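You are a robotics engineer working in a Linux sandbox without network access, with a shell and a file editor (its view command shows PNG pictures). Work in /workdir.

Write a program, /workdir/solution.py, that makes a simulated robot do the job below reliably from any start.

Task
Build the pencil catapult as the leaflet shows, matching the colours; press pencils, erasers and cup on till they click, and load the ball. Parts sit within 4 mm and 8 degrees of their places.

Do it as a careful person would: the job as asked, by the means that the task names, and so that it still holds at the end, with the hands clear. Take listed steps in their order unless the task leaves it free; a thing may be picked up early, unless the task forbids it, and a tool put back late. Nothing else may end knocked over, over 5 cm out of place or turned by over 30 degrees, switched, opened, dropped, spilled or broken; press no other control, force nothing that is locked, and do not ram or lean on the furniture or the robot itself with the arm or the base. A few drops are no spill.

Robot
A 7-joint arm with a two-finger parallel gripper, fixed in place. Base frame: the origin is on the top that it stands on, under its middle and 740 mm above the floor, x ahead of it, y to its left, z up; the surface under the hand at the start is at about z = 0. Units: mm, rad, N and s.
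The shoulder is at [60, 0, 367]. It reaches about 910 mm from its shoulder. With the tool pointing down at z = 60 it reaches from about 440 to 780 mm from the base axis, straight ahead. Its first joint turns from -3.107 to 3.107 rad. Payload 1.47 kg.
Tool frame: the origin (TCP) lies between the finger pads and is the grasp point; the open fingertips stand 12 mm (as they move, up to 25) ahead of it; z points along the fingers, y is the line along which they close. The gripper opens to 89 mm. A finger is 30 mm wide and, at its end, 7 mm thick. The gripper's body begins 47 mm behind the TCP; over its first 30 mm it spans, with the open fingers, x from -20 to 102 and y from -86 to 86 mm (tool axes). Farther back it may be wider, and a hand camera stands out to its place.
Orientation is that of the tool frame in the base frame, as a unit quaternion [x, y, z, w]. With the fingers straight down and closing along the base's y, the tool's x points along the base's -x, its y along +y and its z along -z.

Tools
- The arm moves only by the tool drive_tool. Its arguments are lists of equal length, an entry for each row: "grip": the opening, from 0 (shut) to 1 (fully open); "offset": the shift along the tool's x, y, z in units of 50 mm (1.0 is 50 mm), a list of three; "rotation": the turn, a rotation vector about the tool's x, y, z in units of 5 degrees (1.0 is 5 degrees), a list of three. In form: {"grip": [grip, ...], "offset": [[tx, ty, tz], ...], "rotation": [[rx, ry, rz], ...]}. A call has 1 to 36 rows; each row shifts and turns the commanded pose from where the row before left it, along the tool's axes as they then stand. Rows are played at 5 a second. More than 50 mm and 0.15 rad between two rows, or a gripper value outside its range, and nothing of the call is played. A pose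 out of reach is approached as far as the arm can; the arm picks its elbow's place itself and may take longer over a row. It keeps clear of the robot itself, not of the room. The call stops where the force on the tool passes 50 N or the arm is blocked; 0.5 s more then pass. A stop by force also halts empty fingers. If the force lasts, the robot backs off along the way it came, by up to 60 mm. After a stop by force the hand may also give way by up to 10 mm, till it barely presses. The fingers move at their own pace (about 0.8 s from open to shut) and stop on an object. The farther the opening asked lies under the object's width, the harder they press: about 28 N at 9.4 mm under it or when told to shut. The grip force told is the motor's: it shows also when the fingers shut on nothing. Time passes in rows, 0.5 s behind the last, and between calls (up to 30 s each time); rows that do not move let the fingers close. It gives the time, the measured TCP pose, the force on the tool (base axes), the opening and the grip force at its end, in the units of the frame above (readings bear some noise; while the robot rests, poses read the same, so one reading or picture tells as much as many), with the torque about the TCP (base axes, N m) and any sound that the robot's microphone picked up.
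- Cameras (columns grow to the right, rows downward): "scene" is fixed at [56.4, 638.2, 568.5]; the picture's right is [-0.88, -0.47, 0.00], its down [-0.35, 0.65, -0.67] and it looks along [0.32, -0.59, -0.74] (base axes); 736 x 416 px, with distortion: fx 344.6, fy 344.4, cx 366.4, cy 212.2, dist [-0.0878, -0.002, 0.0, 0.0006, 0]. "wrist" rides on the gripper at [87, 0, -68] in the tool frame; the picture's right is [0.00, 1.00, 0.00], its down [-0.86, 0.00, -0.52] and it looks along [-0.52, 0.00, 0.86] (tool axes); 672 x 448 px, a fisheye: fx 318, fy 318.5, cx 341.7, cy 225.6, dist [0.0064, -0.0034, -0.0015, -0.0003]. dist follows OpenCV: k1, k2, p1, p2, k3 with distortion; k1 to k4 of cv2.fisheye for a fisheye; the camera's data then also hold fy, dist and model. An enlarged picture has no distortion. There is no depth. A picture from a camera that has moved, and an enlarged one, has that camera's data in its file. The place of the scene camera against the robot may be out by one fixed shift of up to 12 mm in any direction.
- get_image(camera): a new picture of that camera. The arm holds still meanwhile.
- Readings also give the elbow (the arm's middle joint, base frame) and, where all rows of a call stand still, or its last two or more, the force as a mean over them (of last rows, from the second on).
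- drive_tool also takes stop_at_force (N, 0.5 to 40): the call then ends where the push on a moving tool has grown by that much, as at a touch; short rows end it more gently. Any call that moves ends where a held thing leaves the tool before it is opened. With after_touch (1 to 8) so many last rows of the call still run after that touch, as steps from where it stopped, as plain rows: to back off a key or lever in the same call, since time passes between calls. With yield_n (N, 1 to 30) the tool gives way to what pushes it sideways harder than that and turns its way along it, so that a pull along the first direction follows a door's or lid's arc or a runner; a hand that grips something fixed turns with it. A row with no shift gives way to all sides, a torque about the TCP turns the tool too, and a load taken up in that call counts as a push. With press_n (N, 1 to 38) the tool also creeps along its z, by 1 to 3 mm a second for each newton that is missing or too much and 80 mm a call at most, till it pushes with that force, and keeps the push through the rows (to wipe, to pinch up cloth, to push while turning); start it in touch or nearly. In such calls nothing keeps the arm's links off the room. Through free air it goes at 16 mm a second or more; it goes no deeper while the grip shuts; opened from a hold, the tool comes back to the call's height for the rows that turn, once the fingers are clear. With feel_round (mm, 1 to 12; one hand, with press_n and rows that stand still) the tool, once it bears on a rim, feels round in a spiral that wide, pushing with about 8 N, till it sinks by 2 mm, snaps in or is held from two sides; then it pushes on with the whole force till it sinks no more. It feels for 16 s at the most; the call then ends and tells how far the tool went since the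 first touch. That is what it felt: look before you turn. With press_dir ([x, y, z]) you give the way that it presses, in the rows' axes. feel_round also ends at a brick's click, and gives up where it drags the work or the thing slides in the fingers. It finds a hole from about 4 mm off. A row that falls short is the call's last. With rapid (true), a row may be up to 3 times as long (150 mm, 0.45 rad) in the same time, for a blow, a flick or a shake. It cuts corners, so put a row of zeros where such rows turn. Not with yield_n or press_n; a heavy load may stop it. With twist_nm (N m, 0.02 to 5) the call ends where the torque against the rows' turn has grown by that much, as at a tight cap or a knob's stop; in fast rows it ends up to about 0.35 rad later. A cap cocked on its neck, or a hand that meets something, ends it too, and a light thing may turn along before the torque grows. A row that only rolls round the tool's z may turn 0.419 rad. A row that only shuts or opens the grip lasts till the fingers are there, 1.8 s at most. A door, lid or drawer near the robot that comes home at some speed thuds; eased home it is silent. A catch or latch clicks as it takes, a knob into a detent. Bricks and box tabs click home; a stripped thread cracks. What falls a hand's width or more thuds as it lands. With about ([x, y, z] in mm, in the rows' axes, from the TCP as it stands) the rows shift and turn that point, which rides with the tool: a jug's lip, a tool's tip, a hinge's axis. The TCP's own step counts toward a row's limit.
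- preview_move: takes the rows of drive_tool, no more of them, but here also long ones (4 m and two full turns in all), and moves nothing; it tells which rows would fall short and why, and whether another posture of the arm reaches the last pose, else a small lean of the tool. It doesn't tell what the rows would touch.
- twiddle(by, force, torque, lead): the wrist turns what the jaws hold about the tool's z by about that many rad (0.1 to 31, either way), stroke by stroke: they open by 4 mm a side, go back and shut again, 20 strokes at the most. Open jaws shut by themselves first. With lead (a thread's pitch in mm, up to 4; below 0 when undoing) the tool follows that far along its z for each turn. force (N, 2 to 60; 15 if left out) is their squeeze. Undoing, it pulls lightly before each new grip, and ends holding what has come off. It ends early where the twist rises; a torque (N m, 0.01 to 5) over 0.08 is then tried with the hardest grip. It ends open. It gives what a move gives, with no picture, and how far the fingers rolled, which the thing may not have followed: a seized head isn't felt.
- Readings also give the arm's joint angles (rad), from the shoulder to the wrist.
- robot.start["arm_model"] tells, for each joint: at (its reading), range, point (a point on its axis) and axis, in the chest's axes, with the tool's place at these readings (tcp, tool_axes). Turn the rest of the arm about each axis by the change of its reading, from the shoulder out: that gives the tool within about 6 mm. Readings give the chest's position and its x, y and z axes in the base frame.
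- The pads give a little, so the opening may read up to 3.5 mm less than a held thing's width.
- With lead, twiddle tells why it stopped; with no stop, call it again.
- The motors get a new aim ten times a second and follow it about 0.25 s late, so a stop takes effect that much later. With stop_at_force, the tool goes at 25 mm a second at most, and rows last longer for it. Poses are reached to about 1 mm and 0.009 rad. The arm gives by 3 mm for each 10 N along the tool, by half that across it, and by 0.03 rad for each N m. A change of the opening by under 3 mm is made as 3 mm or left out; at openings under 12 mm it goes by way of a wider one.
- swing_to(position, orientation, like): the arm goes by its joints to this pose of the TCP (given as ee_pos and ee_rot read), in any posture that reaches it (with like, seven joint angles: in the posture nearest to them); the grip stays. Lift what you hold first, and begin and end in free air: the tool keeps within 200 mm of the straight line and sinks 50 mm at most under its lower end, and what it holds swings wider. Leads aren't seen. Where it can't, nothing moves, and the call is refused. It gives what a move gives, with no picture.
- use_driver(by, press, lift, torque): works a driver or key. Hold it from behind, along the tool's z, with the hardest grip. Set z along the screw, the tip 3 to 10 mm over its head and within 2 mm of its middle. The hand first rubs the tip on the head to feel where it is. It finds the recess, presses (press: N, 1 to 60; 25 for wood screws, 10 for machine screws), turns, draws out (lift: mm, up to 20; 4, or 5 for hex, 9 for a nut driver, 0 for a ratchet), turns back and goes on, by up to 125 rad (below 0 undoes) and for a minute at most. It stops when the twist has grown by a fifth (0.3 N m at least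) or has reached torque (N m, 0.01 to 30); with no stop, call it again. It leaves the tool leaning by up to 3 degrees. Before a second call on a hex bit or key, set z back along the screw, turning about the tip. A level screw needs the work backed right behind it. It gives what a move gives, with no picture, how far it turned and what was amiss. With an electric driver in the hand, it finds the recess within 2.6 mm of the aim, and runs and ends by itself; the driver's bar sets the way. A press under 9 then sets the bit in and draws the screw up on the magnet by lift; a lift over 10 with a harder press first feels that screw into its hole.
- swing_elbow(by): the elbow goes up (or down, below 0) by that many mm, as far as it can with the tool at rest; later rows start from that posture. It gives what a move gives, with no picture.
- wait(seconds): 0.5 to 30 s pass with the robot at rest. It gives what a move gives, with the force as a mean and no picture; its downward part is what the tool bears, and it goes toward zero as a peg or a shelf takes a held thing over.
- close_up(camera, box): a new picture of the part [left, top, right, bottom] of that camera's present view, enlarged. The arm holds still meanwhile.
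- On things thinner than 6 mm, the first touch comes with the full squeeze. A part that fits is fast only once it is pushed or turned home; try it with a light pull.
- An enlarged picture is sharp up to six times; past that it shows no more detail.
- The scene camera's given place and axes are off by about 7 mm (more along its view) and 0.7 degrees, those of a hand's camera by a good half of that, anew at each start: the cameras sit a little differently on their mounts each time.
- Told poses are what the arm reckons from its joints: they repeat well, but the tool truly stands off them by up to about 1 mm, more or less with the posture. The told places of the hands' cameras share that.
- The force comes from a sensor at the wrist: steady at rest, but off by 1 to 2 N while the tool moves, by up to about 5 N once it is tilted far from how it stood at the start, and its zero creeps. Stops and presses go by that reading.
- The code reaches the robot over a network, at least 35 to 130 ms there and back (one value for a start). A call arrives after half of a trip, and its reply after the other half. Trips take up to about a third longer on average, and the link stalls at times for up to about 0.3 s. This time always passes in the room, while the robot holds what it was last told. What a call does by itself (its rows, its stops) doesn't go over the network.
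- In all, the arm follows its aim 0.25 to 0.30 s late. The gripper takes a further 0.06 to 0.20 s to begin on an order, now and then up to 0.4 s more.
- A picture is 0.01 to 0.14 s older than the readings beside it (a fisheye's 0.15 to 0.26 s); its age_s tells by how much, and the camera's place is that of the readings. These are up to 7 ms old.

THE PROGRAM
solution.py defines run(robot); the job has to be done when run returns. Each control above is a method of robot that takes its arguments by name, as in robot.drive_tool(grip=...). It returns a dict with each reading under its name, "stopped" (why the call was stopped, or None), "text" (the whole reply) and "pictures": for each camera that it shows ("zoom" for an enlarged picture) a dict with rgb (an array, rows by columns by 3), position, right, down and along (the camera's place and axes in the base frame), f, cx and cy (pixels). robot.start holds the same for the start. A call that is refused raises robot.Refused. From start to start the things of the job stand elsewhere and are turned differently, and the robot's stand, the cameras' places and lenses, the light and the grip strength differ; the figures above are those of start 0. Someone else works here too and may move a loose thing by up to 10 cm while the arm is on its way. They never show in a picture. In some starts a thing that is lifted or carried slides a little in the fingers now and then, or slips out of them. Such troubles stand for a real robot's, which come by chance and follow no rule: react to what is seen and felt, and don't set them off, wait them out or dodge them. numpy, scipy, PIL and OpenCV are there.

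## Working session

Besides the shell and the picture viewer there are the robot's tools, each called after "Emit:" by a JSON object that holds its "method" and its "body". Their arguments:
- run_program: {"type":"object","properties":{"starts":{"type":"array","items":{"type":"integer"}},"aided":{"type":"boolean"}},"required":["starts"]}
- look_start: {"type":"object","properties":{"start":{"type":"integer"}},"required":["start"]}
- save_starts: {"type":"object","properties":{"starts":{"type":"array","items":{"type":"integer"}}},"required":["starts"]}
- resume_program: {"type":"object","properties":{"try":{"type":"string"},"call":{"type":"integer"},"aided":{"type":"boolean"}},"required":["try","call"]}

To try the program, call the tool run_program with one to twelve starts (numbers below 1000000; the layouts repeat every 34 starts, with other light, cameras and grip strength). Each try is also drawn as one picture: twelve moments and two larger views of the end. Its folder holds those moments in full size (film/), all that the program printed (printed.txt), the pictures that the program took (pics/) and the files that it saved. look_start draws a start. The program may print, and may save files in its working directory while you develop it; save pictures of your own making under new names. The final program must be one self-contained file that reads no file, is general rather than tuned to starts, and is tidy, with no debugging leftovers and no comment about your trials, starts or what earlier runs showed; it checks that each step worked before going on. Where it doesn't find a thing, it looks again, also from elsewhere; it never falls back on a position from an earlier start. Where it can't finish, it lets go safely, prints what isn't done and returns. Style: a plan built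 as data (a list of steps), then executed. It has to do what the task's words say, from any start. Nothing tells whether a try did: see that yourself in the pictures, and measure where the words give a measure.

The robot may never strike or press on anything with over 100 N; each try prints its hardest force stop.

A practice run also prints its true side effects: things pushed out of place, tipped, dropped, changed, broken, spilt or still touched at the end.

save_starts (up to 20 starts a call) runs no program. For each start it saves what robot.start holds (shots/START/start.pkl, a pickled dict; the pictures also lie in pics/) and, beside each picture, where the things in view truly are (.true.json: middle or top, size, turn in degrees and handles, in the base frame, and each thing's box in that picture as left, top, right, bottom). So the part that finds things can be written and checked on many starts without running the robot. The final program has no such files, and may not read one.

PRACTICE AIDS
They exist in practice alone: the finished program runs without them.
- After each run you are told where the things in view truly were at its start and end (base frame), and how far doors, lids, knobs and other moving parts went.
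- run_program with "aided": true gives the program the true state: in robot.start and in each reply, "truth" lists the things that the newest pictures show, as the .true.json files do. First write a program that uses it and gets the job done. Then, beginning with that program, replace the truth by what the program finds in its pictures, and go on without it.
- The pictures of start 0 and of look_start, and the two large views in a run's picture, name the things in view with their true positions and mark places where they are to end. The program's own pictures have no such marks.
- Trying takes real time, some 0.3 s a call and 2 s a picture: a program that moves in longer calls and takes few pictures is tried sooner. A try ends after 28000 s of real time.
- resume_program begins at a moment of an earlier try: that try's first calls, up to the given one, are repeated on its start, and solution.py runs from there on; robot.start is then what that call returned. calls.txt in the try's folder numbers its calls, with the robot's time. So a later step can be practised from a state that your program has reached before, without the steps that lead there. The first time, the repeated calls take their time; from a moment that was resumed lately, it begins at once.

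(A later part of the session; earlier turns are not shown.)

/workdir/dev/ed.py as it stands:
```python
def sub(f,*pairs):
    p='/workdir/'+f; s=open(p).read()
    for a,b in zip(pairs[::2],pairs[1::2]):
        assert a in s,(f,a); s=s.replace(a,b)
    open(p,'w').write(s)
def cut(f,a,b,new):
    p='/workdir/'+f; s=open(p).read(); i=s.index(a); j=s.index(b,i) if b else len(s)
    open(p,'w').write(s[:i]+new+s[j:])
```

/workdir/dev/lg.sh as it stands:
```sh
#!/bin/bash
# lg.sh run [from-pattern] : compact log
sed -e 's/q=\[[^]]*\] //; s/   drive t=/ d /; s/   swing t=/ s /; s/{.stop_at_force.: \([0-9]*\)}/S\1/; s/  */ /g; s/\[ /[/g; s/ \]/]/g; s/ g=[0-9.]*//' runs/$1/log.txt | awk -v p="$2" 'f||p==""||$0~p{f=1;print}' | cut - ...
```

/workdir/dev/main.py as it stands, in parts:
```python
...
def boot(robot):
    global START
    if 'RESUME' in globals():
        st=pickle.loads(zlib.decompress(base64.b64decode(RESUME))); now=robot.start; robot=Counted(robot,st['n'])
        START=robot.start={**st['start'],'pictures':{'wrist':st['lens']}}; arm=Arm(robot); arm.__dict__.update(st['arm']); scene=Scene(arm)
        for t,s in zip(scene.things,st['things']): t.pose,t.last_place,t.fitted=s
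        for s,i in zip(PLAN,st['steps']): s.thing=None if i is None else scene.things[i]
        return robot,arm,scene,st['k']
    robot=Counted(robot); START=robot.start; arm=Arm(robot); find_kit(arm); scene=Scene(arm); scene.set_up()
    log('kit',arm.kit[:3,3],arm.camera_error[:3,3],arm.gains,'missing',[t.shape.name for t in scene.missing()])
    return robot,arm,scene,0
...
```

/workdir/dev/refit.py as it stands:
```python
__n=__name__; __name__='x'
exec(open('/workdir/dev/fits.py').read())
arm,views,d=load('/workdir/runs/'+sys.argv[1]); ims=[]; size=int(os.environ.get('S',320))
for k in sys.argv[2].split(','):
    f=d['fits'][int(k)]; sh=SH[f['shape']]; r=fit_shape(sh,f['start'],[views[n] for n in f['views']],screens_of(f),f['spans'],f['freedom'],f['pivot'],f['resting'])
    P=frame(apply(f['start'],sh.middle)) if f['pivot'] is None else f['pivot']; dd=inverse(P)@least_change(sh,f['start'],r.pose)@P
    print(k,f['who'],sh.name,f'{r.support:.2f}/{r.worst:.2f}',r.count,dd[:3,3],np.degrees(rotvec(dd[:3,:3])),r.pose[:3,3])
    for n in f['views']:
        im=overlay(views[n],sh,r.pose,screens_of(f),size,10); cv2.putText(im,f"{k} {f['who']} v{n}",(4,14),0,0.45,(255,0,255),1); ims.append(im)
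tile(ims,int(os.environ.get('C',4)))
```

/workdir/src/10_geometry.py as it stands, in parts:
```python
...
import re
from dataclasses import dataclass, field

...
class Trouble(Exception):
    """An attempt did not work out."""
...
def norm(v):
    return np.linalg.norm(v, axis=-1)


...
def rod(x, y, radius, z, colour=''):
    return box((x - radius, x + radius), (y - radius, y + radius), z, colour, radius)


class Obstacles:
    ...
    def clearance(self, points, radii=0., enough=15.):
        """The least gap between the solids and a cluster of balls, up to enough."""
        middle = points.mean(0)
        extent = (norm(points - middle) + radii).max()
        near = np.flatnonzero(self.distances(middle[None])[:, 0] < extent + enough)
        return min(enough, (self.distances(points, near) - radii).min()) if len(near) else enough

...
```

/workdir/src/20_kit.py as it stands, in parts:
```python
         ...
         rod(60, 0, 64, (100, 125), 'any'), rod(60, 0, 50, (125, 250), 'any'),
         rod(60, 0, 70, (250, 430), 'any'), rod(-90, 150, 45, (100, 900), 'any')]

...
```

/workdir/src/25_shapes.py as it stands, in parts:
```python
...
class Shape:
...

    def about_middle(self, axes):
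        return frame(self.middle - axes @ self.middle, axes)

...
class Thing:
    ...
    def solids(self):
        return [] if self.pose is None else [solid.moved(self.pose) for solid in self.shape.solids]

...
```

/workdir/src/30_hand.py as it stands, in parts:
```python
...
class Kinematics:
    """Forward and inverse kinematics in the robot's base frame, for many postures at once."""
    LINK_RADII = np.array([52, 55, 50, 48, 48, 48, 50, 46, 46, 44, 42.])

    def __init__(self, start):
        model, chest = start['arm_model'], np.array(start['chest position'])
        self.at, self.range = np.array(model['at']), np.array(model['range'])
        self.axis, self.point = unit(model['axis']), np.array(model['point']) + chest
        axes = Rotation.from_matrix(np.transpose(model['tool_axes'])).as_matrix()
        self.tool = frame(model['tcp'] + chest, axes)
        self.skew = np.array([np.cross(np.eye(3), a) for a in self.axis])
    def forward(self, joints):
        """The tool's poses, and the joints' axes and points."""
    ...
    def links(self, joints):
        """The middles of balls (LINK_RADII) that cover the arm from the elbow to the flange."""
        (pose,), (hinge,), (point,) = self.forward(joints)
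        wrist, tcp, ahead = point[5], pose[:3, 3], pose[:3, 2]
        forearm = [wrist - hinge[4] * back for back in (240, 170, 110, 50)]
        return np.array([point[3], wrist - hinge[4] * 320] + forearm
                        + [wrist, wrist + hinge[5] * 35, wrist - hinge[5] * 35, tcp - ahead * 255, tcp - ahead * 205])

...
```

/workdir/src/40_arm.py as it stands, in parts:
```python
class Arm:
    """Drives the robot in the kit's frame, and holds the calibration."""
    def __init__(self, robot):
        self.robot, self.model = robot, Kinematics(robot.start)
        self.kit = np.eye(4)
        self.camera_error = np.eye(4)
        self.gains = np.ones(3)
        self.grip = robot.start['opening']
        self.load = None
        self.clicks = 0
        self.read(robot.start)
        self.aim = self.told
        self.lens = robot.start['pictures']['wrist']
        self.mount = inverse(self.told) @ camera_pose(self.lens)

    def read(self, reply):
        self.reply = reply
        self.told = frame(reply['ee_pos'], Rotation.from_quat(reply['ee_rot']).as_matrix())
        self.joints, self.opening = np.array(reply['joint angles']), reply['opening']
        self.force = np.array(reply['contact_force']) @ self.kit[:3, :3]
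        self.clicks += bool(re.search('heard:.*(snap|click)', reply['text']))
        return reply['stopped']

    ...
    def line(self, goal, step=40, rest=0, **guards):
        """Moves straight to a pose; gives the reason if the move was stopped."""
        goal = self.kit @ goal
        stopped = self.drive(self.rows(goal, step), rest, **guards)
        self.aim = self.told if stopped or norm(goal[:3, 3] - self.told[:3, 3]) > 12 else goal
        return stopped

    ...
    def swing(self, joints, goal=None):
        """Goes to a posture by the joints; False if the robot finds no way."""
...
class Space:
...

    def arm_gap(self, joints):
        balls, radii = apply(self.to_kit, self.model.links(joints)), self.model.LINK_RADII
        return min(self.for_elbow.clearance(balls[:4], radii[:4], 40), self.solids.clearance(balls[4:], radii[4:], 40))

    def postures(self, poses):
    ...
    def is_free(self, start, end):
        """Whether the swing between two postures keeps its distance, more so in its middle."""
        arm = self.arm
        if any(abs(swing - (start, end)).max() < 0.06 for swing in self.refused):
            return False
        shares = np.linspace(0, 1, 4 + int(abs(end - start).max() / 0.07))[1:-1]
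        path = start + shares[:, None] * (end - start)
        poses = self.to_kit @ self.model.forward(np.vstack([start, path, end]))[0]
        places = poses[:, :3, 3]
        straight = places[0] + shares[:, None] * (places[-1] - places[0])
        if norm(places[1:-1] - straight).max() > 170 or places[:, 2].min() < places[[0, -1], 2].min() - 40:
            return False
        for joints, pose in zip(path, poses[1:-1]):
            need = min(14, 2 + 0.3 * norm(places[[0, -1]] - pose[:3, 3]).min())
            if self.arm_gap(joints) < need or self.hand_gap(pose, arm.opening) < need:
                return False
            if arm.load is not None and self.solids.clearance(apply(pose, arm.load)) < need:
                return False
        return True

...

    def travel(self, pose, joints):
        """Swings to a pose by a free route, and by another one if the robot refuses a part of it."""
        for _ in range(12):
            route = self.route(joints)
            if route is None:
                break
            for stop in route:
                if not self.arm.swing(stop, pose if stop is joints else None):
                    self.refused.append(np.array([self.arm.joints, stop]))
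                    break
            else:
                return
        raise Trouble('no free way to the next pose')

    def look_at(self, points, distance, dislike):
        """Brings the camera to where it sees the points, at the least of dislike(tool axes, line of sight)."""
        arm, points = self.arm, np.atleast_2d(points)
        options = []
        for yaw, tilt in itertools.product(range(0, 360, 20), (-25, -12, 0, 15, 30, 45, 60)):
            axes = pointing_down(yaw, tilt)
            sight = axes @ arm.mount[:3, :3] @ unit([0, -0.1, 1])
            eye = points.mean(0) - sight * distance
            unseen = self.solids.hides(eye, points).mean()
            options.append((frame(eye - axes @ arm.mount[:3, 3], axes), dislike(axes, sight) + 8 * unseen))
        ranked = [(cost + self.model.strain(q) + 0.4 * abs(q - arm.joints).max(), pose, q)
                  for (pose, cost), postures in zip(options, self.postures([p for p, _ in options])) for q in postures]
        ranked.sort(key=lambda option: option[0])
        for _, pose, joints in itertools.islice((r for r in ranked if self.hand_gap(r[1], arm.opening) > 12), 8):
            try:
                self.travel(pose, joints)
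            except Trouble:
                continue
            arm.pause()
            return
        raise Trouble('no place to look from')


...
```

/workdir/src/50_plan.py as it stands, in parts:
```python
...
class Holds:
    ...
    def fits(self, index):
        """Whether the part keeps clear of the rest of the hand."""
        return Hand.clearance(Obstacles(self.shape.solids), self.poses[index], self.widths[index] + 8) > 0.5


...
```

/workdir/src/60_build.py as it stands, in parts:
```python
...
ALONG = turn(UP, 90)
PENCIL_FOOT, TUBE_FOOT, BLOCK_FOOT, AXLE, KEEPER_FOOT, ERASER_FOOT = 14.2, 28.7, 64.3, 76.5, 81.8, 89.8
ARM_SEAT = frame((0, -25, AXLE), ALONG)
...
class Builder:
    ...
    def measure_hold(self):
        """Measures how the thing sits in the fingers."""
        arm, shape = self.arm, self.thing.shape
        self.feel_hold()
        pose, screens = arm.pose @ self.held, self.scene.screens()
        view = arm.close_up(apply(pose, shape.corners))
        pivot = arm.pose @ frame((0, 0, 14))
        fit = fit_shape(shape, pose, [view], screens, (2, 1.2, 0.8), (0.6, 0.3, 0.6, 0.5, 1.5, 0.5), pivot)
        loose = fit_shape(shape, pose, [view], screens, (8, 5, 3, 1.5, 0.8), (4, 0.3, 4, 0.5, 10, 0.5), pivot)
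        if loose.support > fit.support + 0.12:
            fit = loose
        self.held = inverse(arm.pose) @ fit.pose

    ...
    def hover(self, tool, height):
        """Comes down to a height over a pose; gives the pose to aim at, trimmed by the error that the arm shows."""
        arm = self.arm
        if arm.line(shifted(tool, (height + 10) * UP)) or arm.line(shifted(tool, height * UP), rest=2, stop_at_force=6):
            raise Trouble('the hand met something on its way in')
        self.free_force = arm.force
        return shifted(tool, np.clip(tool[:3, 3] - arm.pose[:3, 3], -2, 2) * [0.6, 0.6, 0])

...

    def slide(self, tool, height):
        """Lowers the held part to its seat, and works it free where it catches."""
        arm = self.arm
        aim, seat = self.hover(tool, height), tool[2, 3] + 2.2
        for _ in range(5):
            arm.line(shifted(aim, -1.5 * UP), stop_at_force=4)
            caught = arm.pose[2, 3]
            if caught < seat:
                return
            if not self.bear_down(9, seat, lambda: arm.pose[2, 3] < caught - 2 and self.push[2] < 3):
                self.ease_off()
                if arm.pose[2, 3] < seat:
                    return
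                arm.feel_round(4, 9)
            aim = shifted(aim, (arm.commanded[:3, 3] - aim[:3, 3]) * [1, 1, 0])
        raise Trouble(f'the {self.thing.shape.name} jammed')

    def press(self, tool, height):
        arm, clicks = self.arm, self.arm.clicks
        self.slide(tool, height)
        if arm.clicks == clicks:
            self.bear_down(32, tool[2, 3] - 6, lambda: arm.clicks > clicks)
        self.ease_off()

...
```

View /workdir/tmp/m.png

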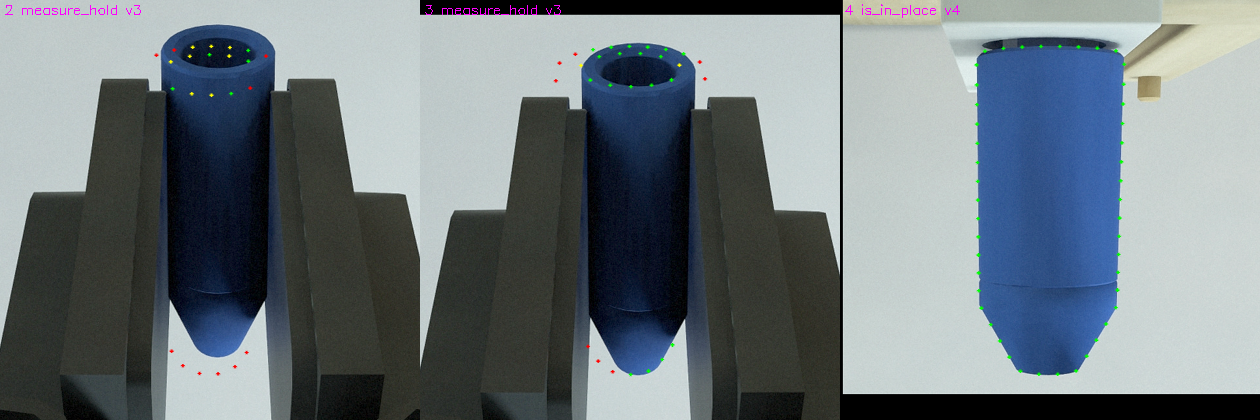

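```bash
cd /workdir
python3 - <<'E'
exec(open('/workdir/dev/ed.py').read())
sub('src/20_kit.py',"rod(-90, 150, 45, (100, 900), 'any')","rod(-95, 168, 50, (100, 1200), 'any')")
sub('src/30_hand.py',"LINK_RADII = np.array([52, 55,","LINK_RADII = np.array([55, 52, 55,",
"return np.array([point[3], wrist","return np.array([(point[1] + 2 * point[3]) / 3, point[3], wrist","that cover the arm from the elbow","that cover the arm from above the elbow")
sub('src/40_arm.py',"self.for_elbow.clearance(balls[:4], radii[:4], 40), self.solids.clearance(balls[4:], radii[4:], 40))","self.for_elbow.clearance(balls[:5], radii[:5], 40), self.solids.clearance(balls[5:], radii[5:], 40))",
"""    def arm_gap(self, joints):
""","""    def arm_gap(self, joints):
        if any(abs(joints - shunned)[:6].max() < 0.2 for shunned in self.arm.shunned):
            return 0
""",
"        self.clicks = 0\n","        self.clicks = 0\n        self.shunned = []\n",
"if any(abs(swing - (start, end)).max() < 0.06 for swing in self.refused):","if any(min(abs(swing - (start, end)).max(), abs(swing - (end, start)).max()) < 0.12 for swing in self.refused):")
cut('src/40_arm.py',"    def travel(self, pose, joints):","    def look_at(",'''    def move(self, joints, pose=None):
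        """Swings to a posture, or if that is refused and it is near, goes straight there; False if neither works."""
        arm = self.arm
        if arm.swing(joints, pose):
            return True
        pose = self.to_kit @ self.model.forward(joints)[0][0] if pose is None else pose
        if abs(joints - arm.joints).max() < 0.6 and not arm.line(pose) and norm(arm.pose - pose)[:3].max() < 3:
            return True
        self.refused.append(np.array([arm.joints, joints]))
        return False

    def travel(self, pose, joints):
        """Goes to a pose by a free route, and by another one if the robot refuses a part of it."""
        for _ in range(8):
            route = self.route(joints)
            if route is None:
                break
            if all(self.move(stop, pose if stop is joints else None) for stop in route):
                return
        if abs(joints - self.arm.joints).max() > 0.25:
            self.arm.shunned.append(joints)
        raise Trouble('no free way to the next pose')

''')
sub('src/25_shapes.py',"    def about_middle(self, axes):",'''    def squeezed(self, share):
        """The shape as it looks when pressed to a share of its width along y."""
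        return replace(self, hulls=[(corners * [1, share, 1], colour) for corners, colour in self.hulls],
                       rims=[replace(rim, path=rim.path * [1, share, 1]) for rim in self.rims])

    def about_middle(self, axes):''')
sub('src/10_geometry.py',"from dataclasses import dataclass, field","from dataclasses import dataclass, replace")
sub('src/60_build.py',"76.5, 81.8, 89.8","76.5, 81.8, 92.3",
"""        pose, screens = arm.pose @ self.held, self.scene.screens()
""","""        if arm.opening < self.width - 1.5:
            shape = shape.squeezed((arm.opening + 0.5) / self.width)
        pose, screens = arm.pose @ self.held, self.scene.screens()
""",
"""    def slide(self, tool, height):
        \"\"\"Lowers the held part to its seat, and works it free where it catches.\"\"\"
        arm = self.arm
        aim, seat = self.hover(tool, height), tool[2, 3] + 2.2
""","""    def slide(self, tool, height, short=2.2):
        \"\"\"Lowers the held part to its seat, or that much short of it, and works it free where it catches.\"\"\"
        arm, clicks = self.arm, self.arm.clicks
        aim, seat = self.hover(tool, height), tool[2, 3] + short
""","""            if caught < seat:
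""","""            if caught < seat or arm.clicks > clicks:
""","""                if arm.pose[2, 3] < seat:
""","""                if arm.pose[2, 3] < seat or arm.clicks > clicks:
""","        self.slide(tool, height)\n","        self.slide(tool, height, min(6, height / 2 - 0.7))\n")
sub('dev/main.py',"arm=Arm(robot); arm.__dict__.update(st['arm'])","arm=Arm(robot); arm.__dict__.update(st['arm'])")
E
./mk.sh 19 017_start1 14
```

```text
== checkpoint 14 call 483 t=688.8
```

Emit:
{"method": "resume_program", "body": {"try": "017_start1", "call": 483}}

```text
start 1: the program ran to its end; ended at 695 s after 1 calls; force stops 0; side effects: none; picture: runs/018_start1/film.png
truly, at the start (base frame, mm): black spacer tube middle [268.0, 711.0, 29.0], turned -116.0 degrees; black spacer tube middle [324.0, 80.0, 29.0], turned 150.0 degrees; black spacer tube middle [373.0, 60.0, 29.0], turned -113.0 degrees; black spacer tube middle [290.0, 755.0, 18.0], turned -36.0 degrees; notched bearing block middle [384.0, 345.0, 20.0], turned 103.0 degrees; white keeper bar middle [233.0, 600.0, 24.0], turned -90.0 degrees; notched bearing block middle [308.0, 190.0, 20.0], turned -90.0 degrees; white keeper bar middle [233.0, 190.0, 24.0], turned -90.0 degrees; throwing arm middle [166.0, 400.0, 30.0], turned -90.0 degrees; cork ball middle [229.0, 52.0, 22.0], turned -170.0 degrees; red jumbo pencil middle [378.0, 575.0, 63.0], turned -90.0 degrees; red cap eraser middle [210.0, 120.0, 19.0], turned 172.0 degrees; yellow jumbo pencil middle [378.0, 215.0, 63.0], turned -90.0 degrees; yellow cap eraser middle [66.0, 676.0, 8.0], turned 179.0 degrees; green jumbo pencil middle [378.0, 155.0, 63.0], turned -90.0 degrees; green cap eraser middle [116.0,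 586.0, 19.0], turned 168.0 degrees
truly, at the end (base frame, mm): black spacer tube middle [319.0, 398.0, 47.0], turned 97.0 degrees; notched bearing block middle [247.0, 371.0, 74.0], turned 90.0 degrees; white keeper bar middle [248.0, 370.0, 87.0], turned -90.0 degrees; notched bearing block middle [319.0, 370.0, 74.0], turned -91.0 degrees; white keeper bar middle [319.0, 370.0, 87.0], turned -90.0 degrees; throwing arm middle [284.0, 395.0, 80.0], turned -90.0 degrees; cork ball middle [229.0, 52.0, 22.0], turned -170.0 degrees; red jumbo pencil middle [247.0, 398.0, 66.0], turned -120.0 degrees; red cap eraser middle [210.0, 120.0, 19.0], turned 172.0 degrees; yellow jumbo pencil middle [247.0, 342.0, 66.0], turned -165.0 degrees; yellow cap eraser middle [66.0, 676.0, 8.0], turned 179.0 degrees; green jumbo pencil middle [319.0, 399.0, 66.0], turned -13.0 degrees; green cap eraser middle [116.0, 586.0, 19.0], turned 168.0 degrees; blue cap eraser middle [319.0, 343.0, 111.0], turned -90.0 degrees; orange throwing cup middle [180.0, 587.0, 22.0], turned -73.0 degrees; catapult base middle [283.0, 395.0, 42.0], turned -90.0 degrees
              ~~~~~~~~~~~~~~~~~^^^^^^^^^^^^^
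  File "solution.py", line 1637, in look_down_at
    space.travel(aside, joints)
    ~~~~~~~~~~~~^^^^^^^^^^^^^^^
  File "solution.py", line 1147, in travel
    raise Trouble('no free way to the next pose')
<run_path>.Trouble: no free way to the next pose
```

```bash
cd /workdir && W=200 dev/lg.sh 018_start1 | grep -v "^ [ds] " | uniq | head -60
```

```text
== checkpoint 14 call 484 t=695.3
## step 7, green eraser on its pencil
 plan green eraser at [-165. 190. 19.] axis [-0.67 -0.74 -0.01] c=5.3 op=31.4 pick z[0.18 0.2 -0.96] place z[0.48 -0.84 -0.26] x[0.13 -0.22 0.97] held [-14. 0. 26.] 1.0s
 TROUBLE no free way to the next pose
 plan green eraser at [-165. 190. 19.] axis [-0.67 -0.74 -0.01] c=5.3 op=31.4 pick z[0.68 0.56 -0.48] place z[-0.35 -0.35 -0.87] x[0.61 0.61 -0.5] held [-2. -0. 34.] 1.1s
 TROUBLE no free way to the next pose
 plan green eraser at [-165. 190. 19.] axis [-0.67 -0.74 -0.01] c=5.3 op=31.4 pick z[0.68 0.56 -0.48] place z[-0.35 -0.35 -0.87] x[0.61 0.61 -0.5] held [-2. -0. 34.] 1.1s
 TROUBLE no free way to the next pose
 plan green eraser at [-165. 190. 19.] axis [-0.67 -0.74 -0.01] c=5.3 op=31.4 pick z[0.18 0.2 -0.96] place z[0.48 -0.84 -0.26] x[0.13 -0.22 0.97] held [-14. 0. 26.] 1.0s
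 TROUBLE no free way to the next pose
 plan green eraser at [-165. 190. 19.] axis [-0.67 -0.74 -0.01] c=5.3 op=31.4 pick z[0.18 0.2 -0.96] place z[0.48 -0.84 -0.26] x[0.13 -0.22 0.97] held [-14. 0. 26.] 1.1s
 TROUBLE no free way to the next pose
 plan green eraser at [-165. 190. 19.] axis [-0.67 -0.74 -0.01] c=5.2 op=31.4 pick z[0.36 0.03 -0.93] place z[0.48 -0.84 -0.26] x[0.13 -0.22 0.97] held [-14. 0. 26.] 1.0s
 TROUBLE no free way to the next pose
Traceback (most recent call last):
 File "solution.py", line 1977, in run
 arm.pause(); checkpoint(robot,arm,scene,k); log('##',PLAN[k]); b.carry_out(PLAN[k])
 ~~~~~~~~~~~^^^^^^^^^
 File "solution.py", line 1887, in carry_out
 raise last
 File "solution.py", line 1883, in carry_out
 return self.install(step)
 ~~~~~~~~~~~~^^^^^^
 File "solution.py", line 1834, in install
 stop = self.fetch(step) if self.thing is None else self.stop_with_hold(step.goals)
 ~~~~~~~~~~^^^^^^
 File "solution.py", line 1678, in fetch
 if self.pick_up(transfer):
 ~~~~~~~~~~~~^^^^^^^^^^
 File "solution.py", line 1649, in pick_up
 scene.measure(thing, self.look_down_at(thing, pick))
 ~~~~~~~~~~~~~~~~~^^^^^^^^^^^^^
 File "solution.py", line 1637, in look_down_at
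 space.travel(aside, joints)
 ~~~~~~~~~~~~^^^^^^^^^^^^^^^
 File "solution.py", line 1147, in travel
 raise Trouble('no free way to the next pose')
<run_path>.Trouble: no free way to the next pose

real 7.257144927978516
```

```bash
cd /workdir; ls; wc -l src/* dev/*; ls runs
```

```text
__pycache__
build.sh
dev
mk.sh
pics
runs
shots
solution.py
src
start0
tmp
   175 src/10_geometry.py
    35 src/20_kit.py
   165 src/25_shapes.py
   135 src/30_hand.py
   185 src/35_view.py
   146 src/37_fit.py
   105 src/38_search.py
   250 src/40_arm.py
   202 src/50_plan.py
   142 src/55_scene.py
   349 src/60_build.py
    30 dev/common.py
     8 dev/ed.py
    11 dev/fits.py
     3 dev/lg.sh
    62 dev/main.py
    34 dev/measure.py
    41 dev/offline.py
    23 dev/plantest.py
    10 dev/refit.py
    11 dev/survey.py
    12 dev/x1.py
  2134 total
002_start1
003_start1
004_start5
005_start5
006_start5
007_start5
008_start5
009_start12
009_start15
009_start6
010_start5
011_start0
011_start1
012_start1
013_start1
014_start1
015_start1
016_start1
017_start1
018_start1
```

```bash
cd /workdir; cat src/10_geometry.py src/20_kit.py src/30_hand.py
```

```text
"""Builds the pencil catapult of the leaflet.

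The program finds the kit by its four coloured sockets, calibrates the hand camera on them and
maps the loose parts. It then works through PLAN: each part is measured, gripped, measured again
in the hand, fitted, and checked. Lengths are mm. Poses are 4 x 4 matrices in the kit's frame:
origin on the table under the middle of the base, x toward the leaflet, y toward the arm's post.
"""
import contextlib
import functools
import itertools
import re
from dataclasses import dataclass, replace

import cv2
import numpy as np
from scipy.optimize import least_squares
from scipy.spatial.transform import Rotation

EX, EY, UP = np.eye(3)


class Trouble(Exception):
    """An attempt did not work out."""


# ---------------------------------------------------------------------------------- geometry

def frame(place=(0, 0, 0), axes=np.eye(3)):
    pose = np.eye(4)
    pose[:3, :3], pose[:3, 3] = axes, place
    return pose


def turn(axis, degrees):
    return Rotation.from_rotvec(unit(axis) * np.radians(degrees)).as_matrix()


def unit(v):
    v = np.asarray(v, float)
    return v / np.maximum(np.linalg.norm(v, axis=-1, keepdims=True), 1e-9)


def norm(v):
    return np.linalg.norm(v, axis=-1)


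def apply(pose, points):
    return np.asarray(points, float) @ pose[:3, :3].T + pose[:3, 3]


def inverse(pose):
    return frame(-pose[:3, :3].T @ pose[:3, 3], pose[:3, :3].T)


def shifted(pose, by):
    return frame(pose[:3, 3] + by, pose[:3, :3])


def nudge(six):
    """The pose of a shift (mm) and a rotation vector (rad)."""
    return frame(six[:3], Rotation.from_rotvec(six[3:]).as_matrix())


def rotvec(axes):
    return Rotation.from_matrix(axes).as_rotvec()


def angle(a, b):
    return np.degrees(np.arccos(np.clip(unit(a) @ unit(b), -1, 1)))


def swing_onto(a, b):
    """The least rotation that takes direction a to direction b."""
    normal = np.cross(a, b)
    if norm(normal) < 1e-6:
        normal = np.cross(a, EX if abs(a[0]) < 0.9 else EY)
    return turn(normal, angle(a, b))


def pointing_down(yaw, tilt=0):
    """Tool axes with the camera toward yaw; a tilt above 0 leans the hand away from the camera."""
    return turn(UP, yaw) @ np.diag([1., -1, -1]) @ turn(EY, tilt)


def circle(radius, z, count=32, x=0, y=0):
    a = np.linspace(0, 2 * np.pi, count, endpoint=False)
    return np.c_[x + radius * np.cos(a), y + radius * np.sin(a), np.full(count, float(z))]


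@dataclass
class Solid:
    """A box whose upright edges may be rounded, up to a cylinder."""
    pose: np.ndarray
    half: np.ndarray
    rounding: float = 0
    colour: str = ''

    def moved(self, pose):
        return Solid(pose @ self.pose, self.half, self.rounding, self.colour)

    def grown(self, by):
        return Solid(self.pose, self.half + by, self.rounding and self.rounding + by, self.colour)

    def skin(self, spacing):
        """Points on the surface."""
        ticks = [np.linspace(-h, h, int(np.ceil(2 * h / spacing)) + 1) for h in self.half]
        grid = np.stack(np.meshgrid(*ticks), -1).reshape(-1, 3)
        grid = grid[(abs(grid) >= self.half - 1e-6).any(1)]
        if self.rounding:
            core = np.clip(grid[:, :2], self.rounding - self.half[:2], self.half[:2] - self.rounding)
            rest = grid[:, :2] - core
            grid[:, :2] = core + unit(rest) * abs(rest).max(1, keepdims=True)
        return apply(self.pose, grid)


def box(x, y, z, colour='', rounding=0):
    span = np.sort([x, y, z], 1).astype(float)
    return Solid(frame(span.mean(1)), (span[:, 1] - span[:, 0]) / 2, rounding, colour)


def rod(x, y, radius, z, colour=''):
    return box((x - radius, x + radius), (y - radius, y + radius), z, colour, radius)


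class Obstacles:
    """A set of solids that answers distance and line-of-sight questions."""

    def __init__(self, solids):
        self.solids = list(solids)
        back = np.array([inverse(s.pose) for s in self.solids])
        self.axes, self.origin = back[:, :3, :3], back[:, :3, 3]
        self.half = np.array([s.half for s in self.solids])
        self.rounding = np.array([s.rounding for s in self.solids], float)

    def local(self, points, some=slice(None)):
        return points @ self.axes[some].transpose(0, 2, 1) + self.origin[some, None]

    def distances(self, points, some=slice(None)):
        """Signed distances, solids by points."""
        over = abs(self.local(points, some)) - self.half[some, None]
        rounding = self.rounding[some, None]
        x, y, z = over[..., 0] + rounding, over[..., 1] + rounding, over[..., 2]
        side = np.hypot(np.maximum(x, 0), np.maximum(y, 0)) + np.minimum(np.maximum(x, y), 0) - rounding
        return np.hypot(np.maximum(side, 0), np.maximum(z, 0)) + np.minimum(np.maximum(side, z), 0)

    def nearest(self, points):
        """For each of many points, the distance to the nearest solid, if that is under 15."""
        gaps = np.full(len(points), 15.)
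        for k, solid in enumerate(self.solids):
            extent = abs(solid.pose[:3, :3]) @ solid.half + 15
            some = np.flatnonzero(abs(points[:, 1] - solid.pose[1, 3]) < extent[1])
            some = some[(abs(points[some] - solid.pose[:3, 3]) < extent).all(1)]
            gaps[some] = np.minimum(gaps[some], self.distances(points[some], [k])[0])
        return gaps

    def clearance(self, points, radii=0., enough=15.):
        """The least gap between the solids and a cluster of balls, up to enough."""
        middle = points.mean(0)
        extent = (norm(points - middle) + radii).max()
        near = np.flatnonzero(self.distances(middle[None])[:, 0] < extent + enough)
        return min(enough, (self.distances(points, near) - radii).min()) if len(near) else enough

    def free_share(self, eye, points):
        """How much of the way from the eye to each point is free."""
        start = self.local(eye[None])
        way = self.local(points) - start
        way[abs(way) < 1e-9] = 1e-9
        a, b = (-self.half[:, None] - start) / way, (self.half[:, None] - start) / way
        enter, leave = np.minimum(a, b).max(2), np.maximum(a, b).min(2)
        return np.where((enter < leave) & (leave > 0), enter, 1).min(0, initial=1)

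    def hides(self, eye, points, short=1.5):
        return self.free_share(eye, points + unit(eye - points) * short) < 1


# ------------------------------------------------------------------ the kit and its surroundings

TRAY_TOP, BASE_TOP, PENCIL_TIP = 11, 28, 118
SOCKETS = {'blue': (36, -53), 'green': (36, 3), 'yellow': (-36, -53), 'red': (-36, 3)}
RING_RADIUS = 13.85
HOLDERS = {'blue': (95, 240), 'green': (95, -240), 'yellow': (95, -180), 'red': (95, 180)}
PEGS = [(x, s * y) for x, y in ((85, 300), (30, 300), (-130, 180), (-130, 240)) for s in (1, -1)]
FLOORS = [box((-900, 360), (-600, 630), (-40, 0)),
          box((-169, 129.5), (-349, 349), (0, TRAY_TOP)),
          box((-60, 60), (-110, 110), (TRAY_TOP, BASE_TOP), 'wood')]
RESTS = ([box((-65, -35), (s * y - 5, s * y + 5), (TRAY_TOP, 19)) for y in (191, 219) for s in (1, -1)]
         + [box((-132, -102), (y - 5, y + 5), (TRAY_TOP, 23.3)) for y in (-64.5, 64.5)]
         + [box((-71, 71), y, (TRAY_TOP, 21)) for y in ((-121, -78), (-12, 12), (78, 121))])
FIXTURES = (RESTS + [box((-16, 16), (74, 95), (BASE_TOP, 72)), box((-79, -51), (-313, -285), (TRAY_TOP, 15))]
            + [box((x - 13, x + 13), (y - 13, y + 13), (TRAY_TOP, 30.5)) for x, y in HOLDERS.values()]
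            + [rod(x, y, 5, (TRAY_TOP, 23)) for x, y in PEGS])
LEAFLET = box((0, 3), (-212, 212), (0, 300), 'any').moved(frame((154, 0, 0), turn(EY, 28)))
BIN = box((-74, 207), (-580, -384), (0, 90), rounding=15)
ROOM = [LEAFLET, BIN, box((175, 340), (-200, 200), (0, 20)),
        box((360, 500), (-900, 900), (0, 1500)), box((-900, 500), (630, 800), (0, 1500))]
STAND = [box((-200, 141), (-132, 217), (74, 100), 'any'), rod(20, 0, 125, (0, 74), 'any'),
         rod(60, 0, 64, (100, 125), 'any'), rod(60, 0, 50, (125, 250), 'any'),
         rod(60, 0, 70, (250, 430), 'any'), rod(-95, 168, 50, (100, 1200), 'any')]


def over_work(points):
    """Whether any of the points is over the base's sockets or its post."""
    return bool(((abs(points[:, 0]) < 55) & (abs(points[:, 1] - 15) < 90)).any())


def floor_height(points):
    return np.max([(s.pose[2, 3] + s.half[2]) * (abs(points[..., :2] - s.pose[:2, 3]) <= s.half[:2]).all(-1)
                   for s in FLOORS], 0)


# ------------------------------------------------------------------------- the hand and the arm

FULL_OPENING, PAD_HALF_WIDTH, PAD_HEEL = 89, 15.5, -15
HAND_BODY = [box((-22, 22), (-52, 52), (-75, -46), rounding=10), box((-32, 32), (-52, 52), (-125, -75), rounding=15),
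             box((-38, 38), (-47, 47), (-158, -125), rounding=25), box((-39, 39), (-54, 39), (-190, -158), rounding=35),
             box((-59, -30), (-17, 17), (-123, -84)),
             box((-16, 16), (-15, 15), (-28, 1)).moved(frame((87, 0, -68), turn(EY, -31))),
             box((-80, -16), (-7, 7), (-28, -15)).moved(frame((87, 0, -68), turn(EY, -31)))]


def fingertip(opening):
    """How far the fingertips stand ahead of the TCP."""
    return np.sqrt(55 ** 2 - (opening / 2 - 9) ** 2) - 30


def fingers(opening):
    """Pads, finger bones, knuckles and links."""
    y, tip, wide = opening / 2, fingertip(opening), (-PAD_HALF_WIDTH, PAD_HALF_WIDTH)
    link = np.interp(opening, (0, 16, 89), (53, 60, 86))
    pieces = [(wide, (y, y + 7), (tip - 40, tip)), ((-10, 10), (y + 7, y + 13.5), (tip - 40, tip - 11)),
              ((-15, 15), (y, y + 20), (tip - 56, tip - 40)), ((-15, 15), (y, y + 34), (-50, tip - 56)),
              ((-9, 9), (y + 20, link), (-75, tip - 62))]
    return [box(x, np.multiply(side, across), z) for x, across, z in pieces for side in (1, -1)]


class Hand:
    """The hand's shape at a given opening."""

    @staticmethod
    @functools.cache
    def clusters(opening):
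        """Surface points, in clusters, with the margin that each has to keep."""
        groups = ((fingers(opening)[:4], 4, 0), (fingers(opening)[4:], 7, 2), (HAND_BODY[:5], 10, 3), (HAND_BODY[5:], 10, 4))
        return [(np.vstack([s.skin(spacing) for s in solids]), margin) for solids, spacing, margin in groups]

    @staticmethod
    @functools.cache
    def screen(opening):
        return Obstacles(s.grown(0.6) for s in fingers(opening) + HAND_BODY[:1])

    @classmethod
    def clearance(cls, obstacles, pose, opening):
        least = np.inf
        for points, margin in cls.clusters(round(opening)):
            least = min(least, obstacles.clearance(apply(pose, points), margin))
            if least < 0:
                break
        return least


class Kinematics:
    """Forward and inverse kinematics in the robot's base frame, for many postures at once."""
    LINK_RADII = np.array([55, 52, 55, 50, 48, 48, 48, 50, 46, 46, 44, 42.])

    def __init__(self, start):
        model, chest = start['arm_model'], np.array(start['chest position'])
        self.at, self.range = np.array(model['at']), np.array(model['range'])
        self.axis, self.point = unit(model['axis']), np.array(model['point']) + chest
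        axes = Rotation.from_matrix(np.transpose(model['tool_axes'])).as_matrix()
        self.tool = frame(model['tcp'] + chest, axes)
        self.skew = np.array([np.cross(np.eye(3), a) for a in self.axis])

    def forward(self, joints):
        """The tool's poses, and the joints' axes and points."""
        joints = np.atleast_2d(joints)
        axes, shift = np.tile(np.eye(3), (len(joints), 1, 1)), np.zeros((len(joints), 3))
        hinges, points = [], []
        for k, by in enumerate((joints - self.at).T[:, :, None, None]):
            hinges.append(axes @ self.axis[k])
            points.append(axes @ self.point[k] + shift)
            axes = axes @ (np.eye(3) + np.sin(by) * self.skew[k] + (1 - np.cos(by)) * self.skew[k] @ self.skew[k])
            shift = points[-1] - axes @ self.point[k]
        poses = np.tile(np.eye(4), (len(joints), 1, 1))
        poses[:, :3, :3], poses[:, :3, 3] = axes @ self.tool[:3, :3], axes @ self.tool[:3, 3] + shift
        return poses, np.stack(hinges, 1), np.stack(points, 1)

    def solve(self, goals, seeds, elbow_pull=0.3, rounds=30):
        """Postures near the seeds that reach the goals, and which of them do so within range."""
        joints = np.array(seeds, float)
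        for k in range(rounds + 1):
            poses, hinges, points = self.forward(joints)
            error = np.c_[(goals[:, :3, 3] - poses[:, :3, 3]) / 300,
                          rotvec(goals[:, :3, :3] @ poses[:, :3, :3].transpose(0, 2, 1))]
            if k == rounds:
                break
            slope = np.concatenate([np.cross(hinges, poses[:, None, :3, 3] - points) / 300, hinges], 2)
            wish = np.zeros_like(joints)
            if k < rounds - 5:
                wish[:, 2] = -elbow_pull * joints[:, 2]
                wish[:, 4::2] = 4 * elbow_pull * (np.clip(joints[:, 4::2], -2.5, 2.5) - joints[:, 4::2])
            gram = slope.transpose(0, 2, 1) @ slope + 5e-4 * np.eye(6)
            rest = error[..., None] - slope.transpose(0, 2, 1) @ wish[..., None]
            step = wish + (slope @ np.linalg.solve(gram, rest))[..., 0]
            joints += step / np.maximum(1, abs(step).max(1, keepdims=True) / 0.5)
            if elbow_pull:
                joints[:, ::2] = (joints[:, ::2] + np.pi) % (2 * np.pi) - np.pi
        inside = ((joints > self.range[:, 0] + 0.1) & (joints < self.range[:, 1] - 0.1)).all(1)
        return joints, inside & (norm(error) < 0.003) & (self.stretch(points) < 643)

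    @staticmethod
    def stretch(points):
        return norm(points[:, 5] - points[:, 1])

    def postures(self, goals):
        """For each goal, the elbow-up postures that reach it, one for each way of holding the wrist."""
        if not len(goals):
            return []
        goals = np.array(goals)
        wrists = ((0, 0.9), (1.6, 1.2), (-1.6, 1.2), (0, -0.8))
        behind = goals[:, :3, 3] - 200 * goals[:, :3, 2] - self.point[0]
        seeds = np.array([[np.arctan2(y, x), 0.3, 0, 2, roll, pitch, 0]
                          for x, y, _ in behind for roll, pitch in wrists])
        goals = np.repeat(goals, len(wrists), 0)
        rest = self.forward(seeds)[0][:, :3, :3].transpose(0, 2, 1) @ goals[:, :3, :3]
        seeds[:, 6] = np.arctan2(rest[:, 1, 0] - rest[:, 0, 1], rest[:, 0, 0] + rest[:, 1, 1])
        joints, good = self.solve(goals, seeds)
        good &= (abs(joints[:, 2]) < 0.8) & (joints[:, 3] > 0.5)
        return [list(q[ok]) for q, ok in zip(joints.reshape(-1, len(wrists), 7), good.reshape(-1, len(wrists)))]

    def links(self, joints):
        """The middles of balls (LINK_RADII) that cover the arm from above the elbow to the flange."""
        (pose,), (hinge,), (point,) = self.forward(joints)
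        wrist, tcp, ahead = point[5], pose[:3, 3], pose[:3, 2]
        forearm = [wrist - hinge[4] * back for back in (240, 170, 110, 50)]
        return np.array([(point[1] + 2 * point[3]) / 3, point[3], wrist - hinge[4] * 320] + forearm
                        + [wrist, wrist + hinge[5] * 35, wrist - hinge[5] * 35, tcp - ahead * 255, tcp - ahead * 205])

    def strain(self, joints):
        """A cost that grows toward the joints' ends, a stretched arm and a straight wrist."""
        room = np.minimum(joints - self.range[:, 0], self.range[:, 1] - joints)
        stretch = self.stretch(self.forward(joints)[2])[0]
        return (np.maximum(0, 0.5 - room).sum() * 4 + max(0, stretch - 610) / 15
                + max(0, 0.25 - abs(joints[5])) * 3 + 0.2 * abs(joints[4]))
```

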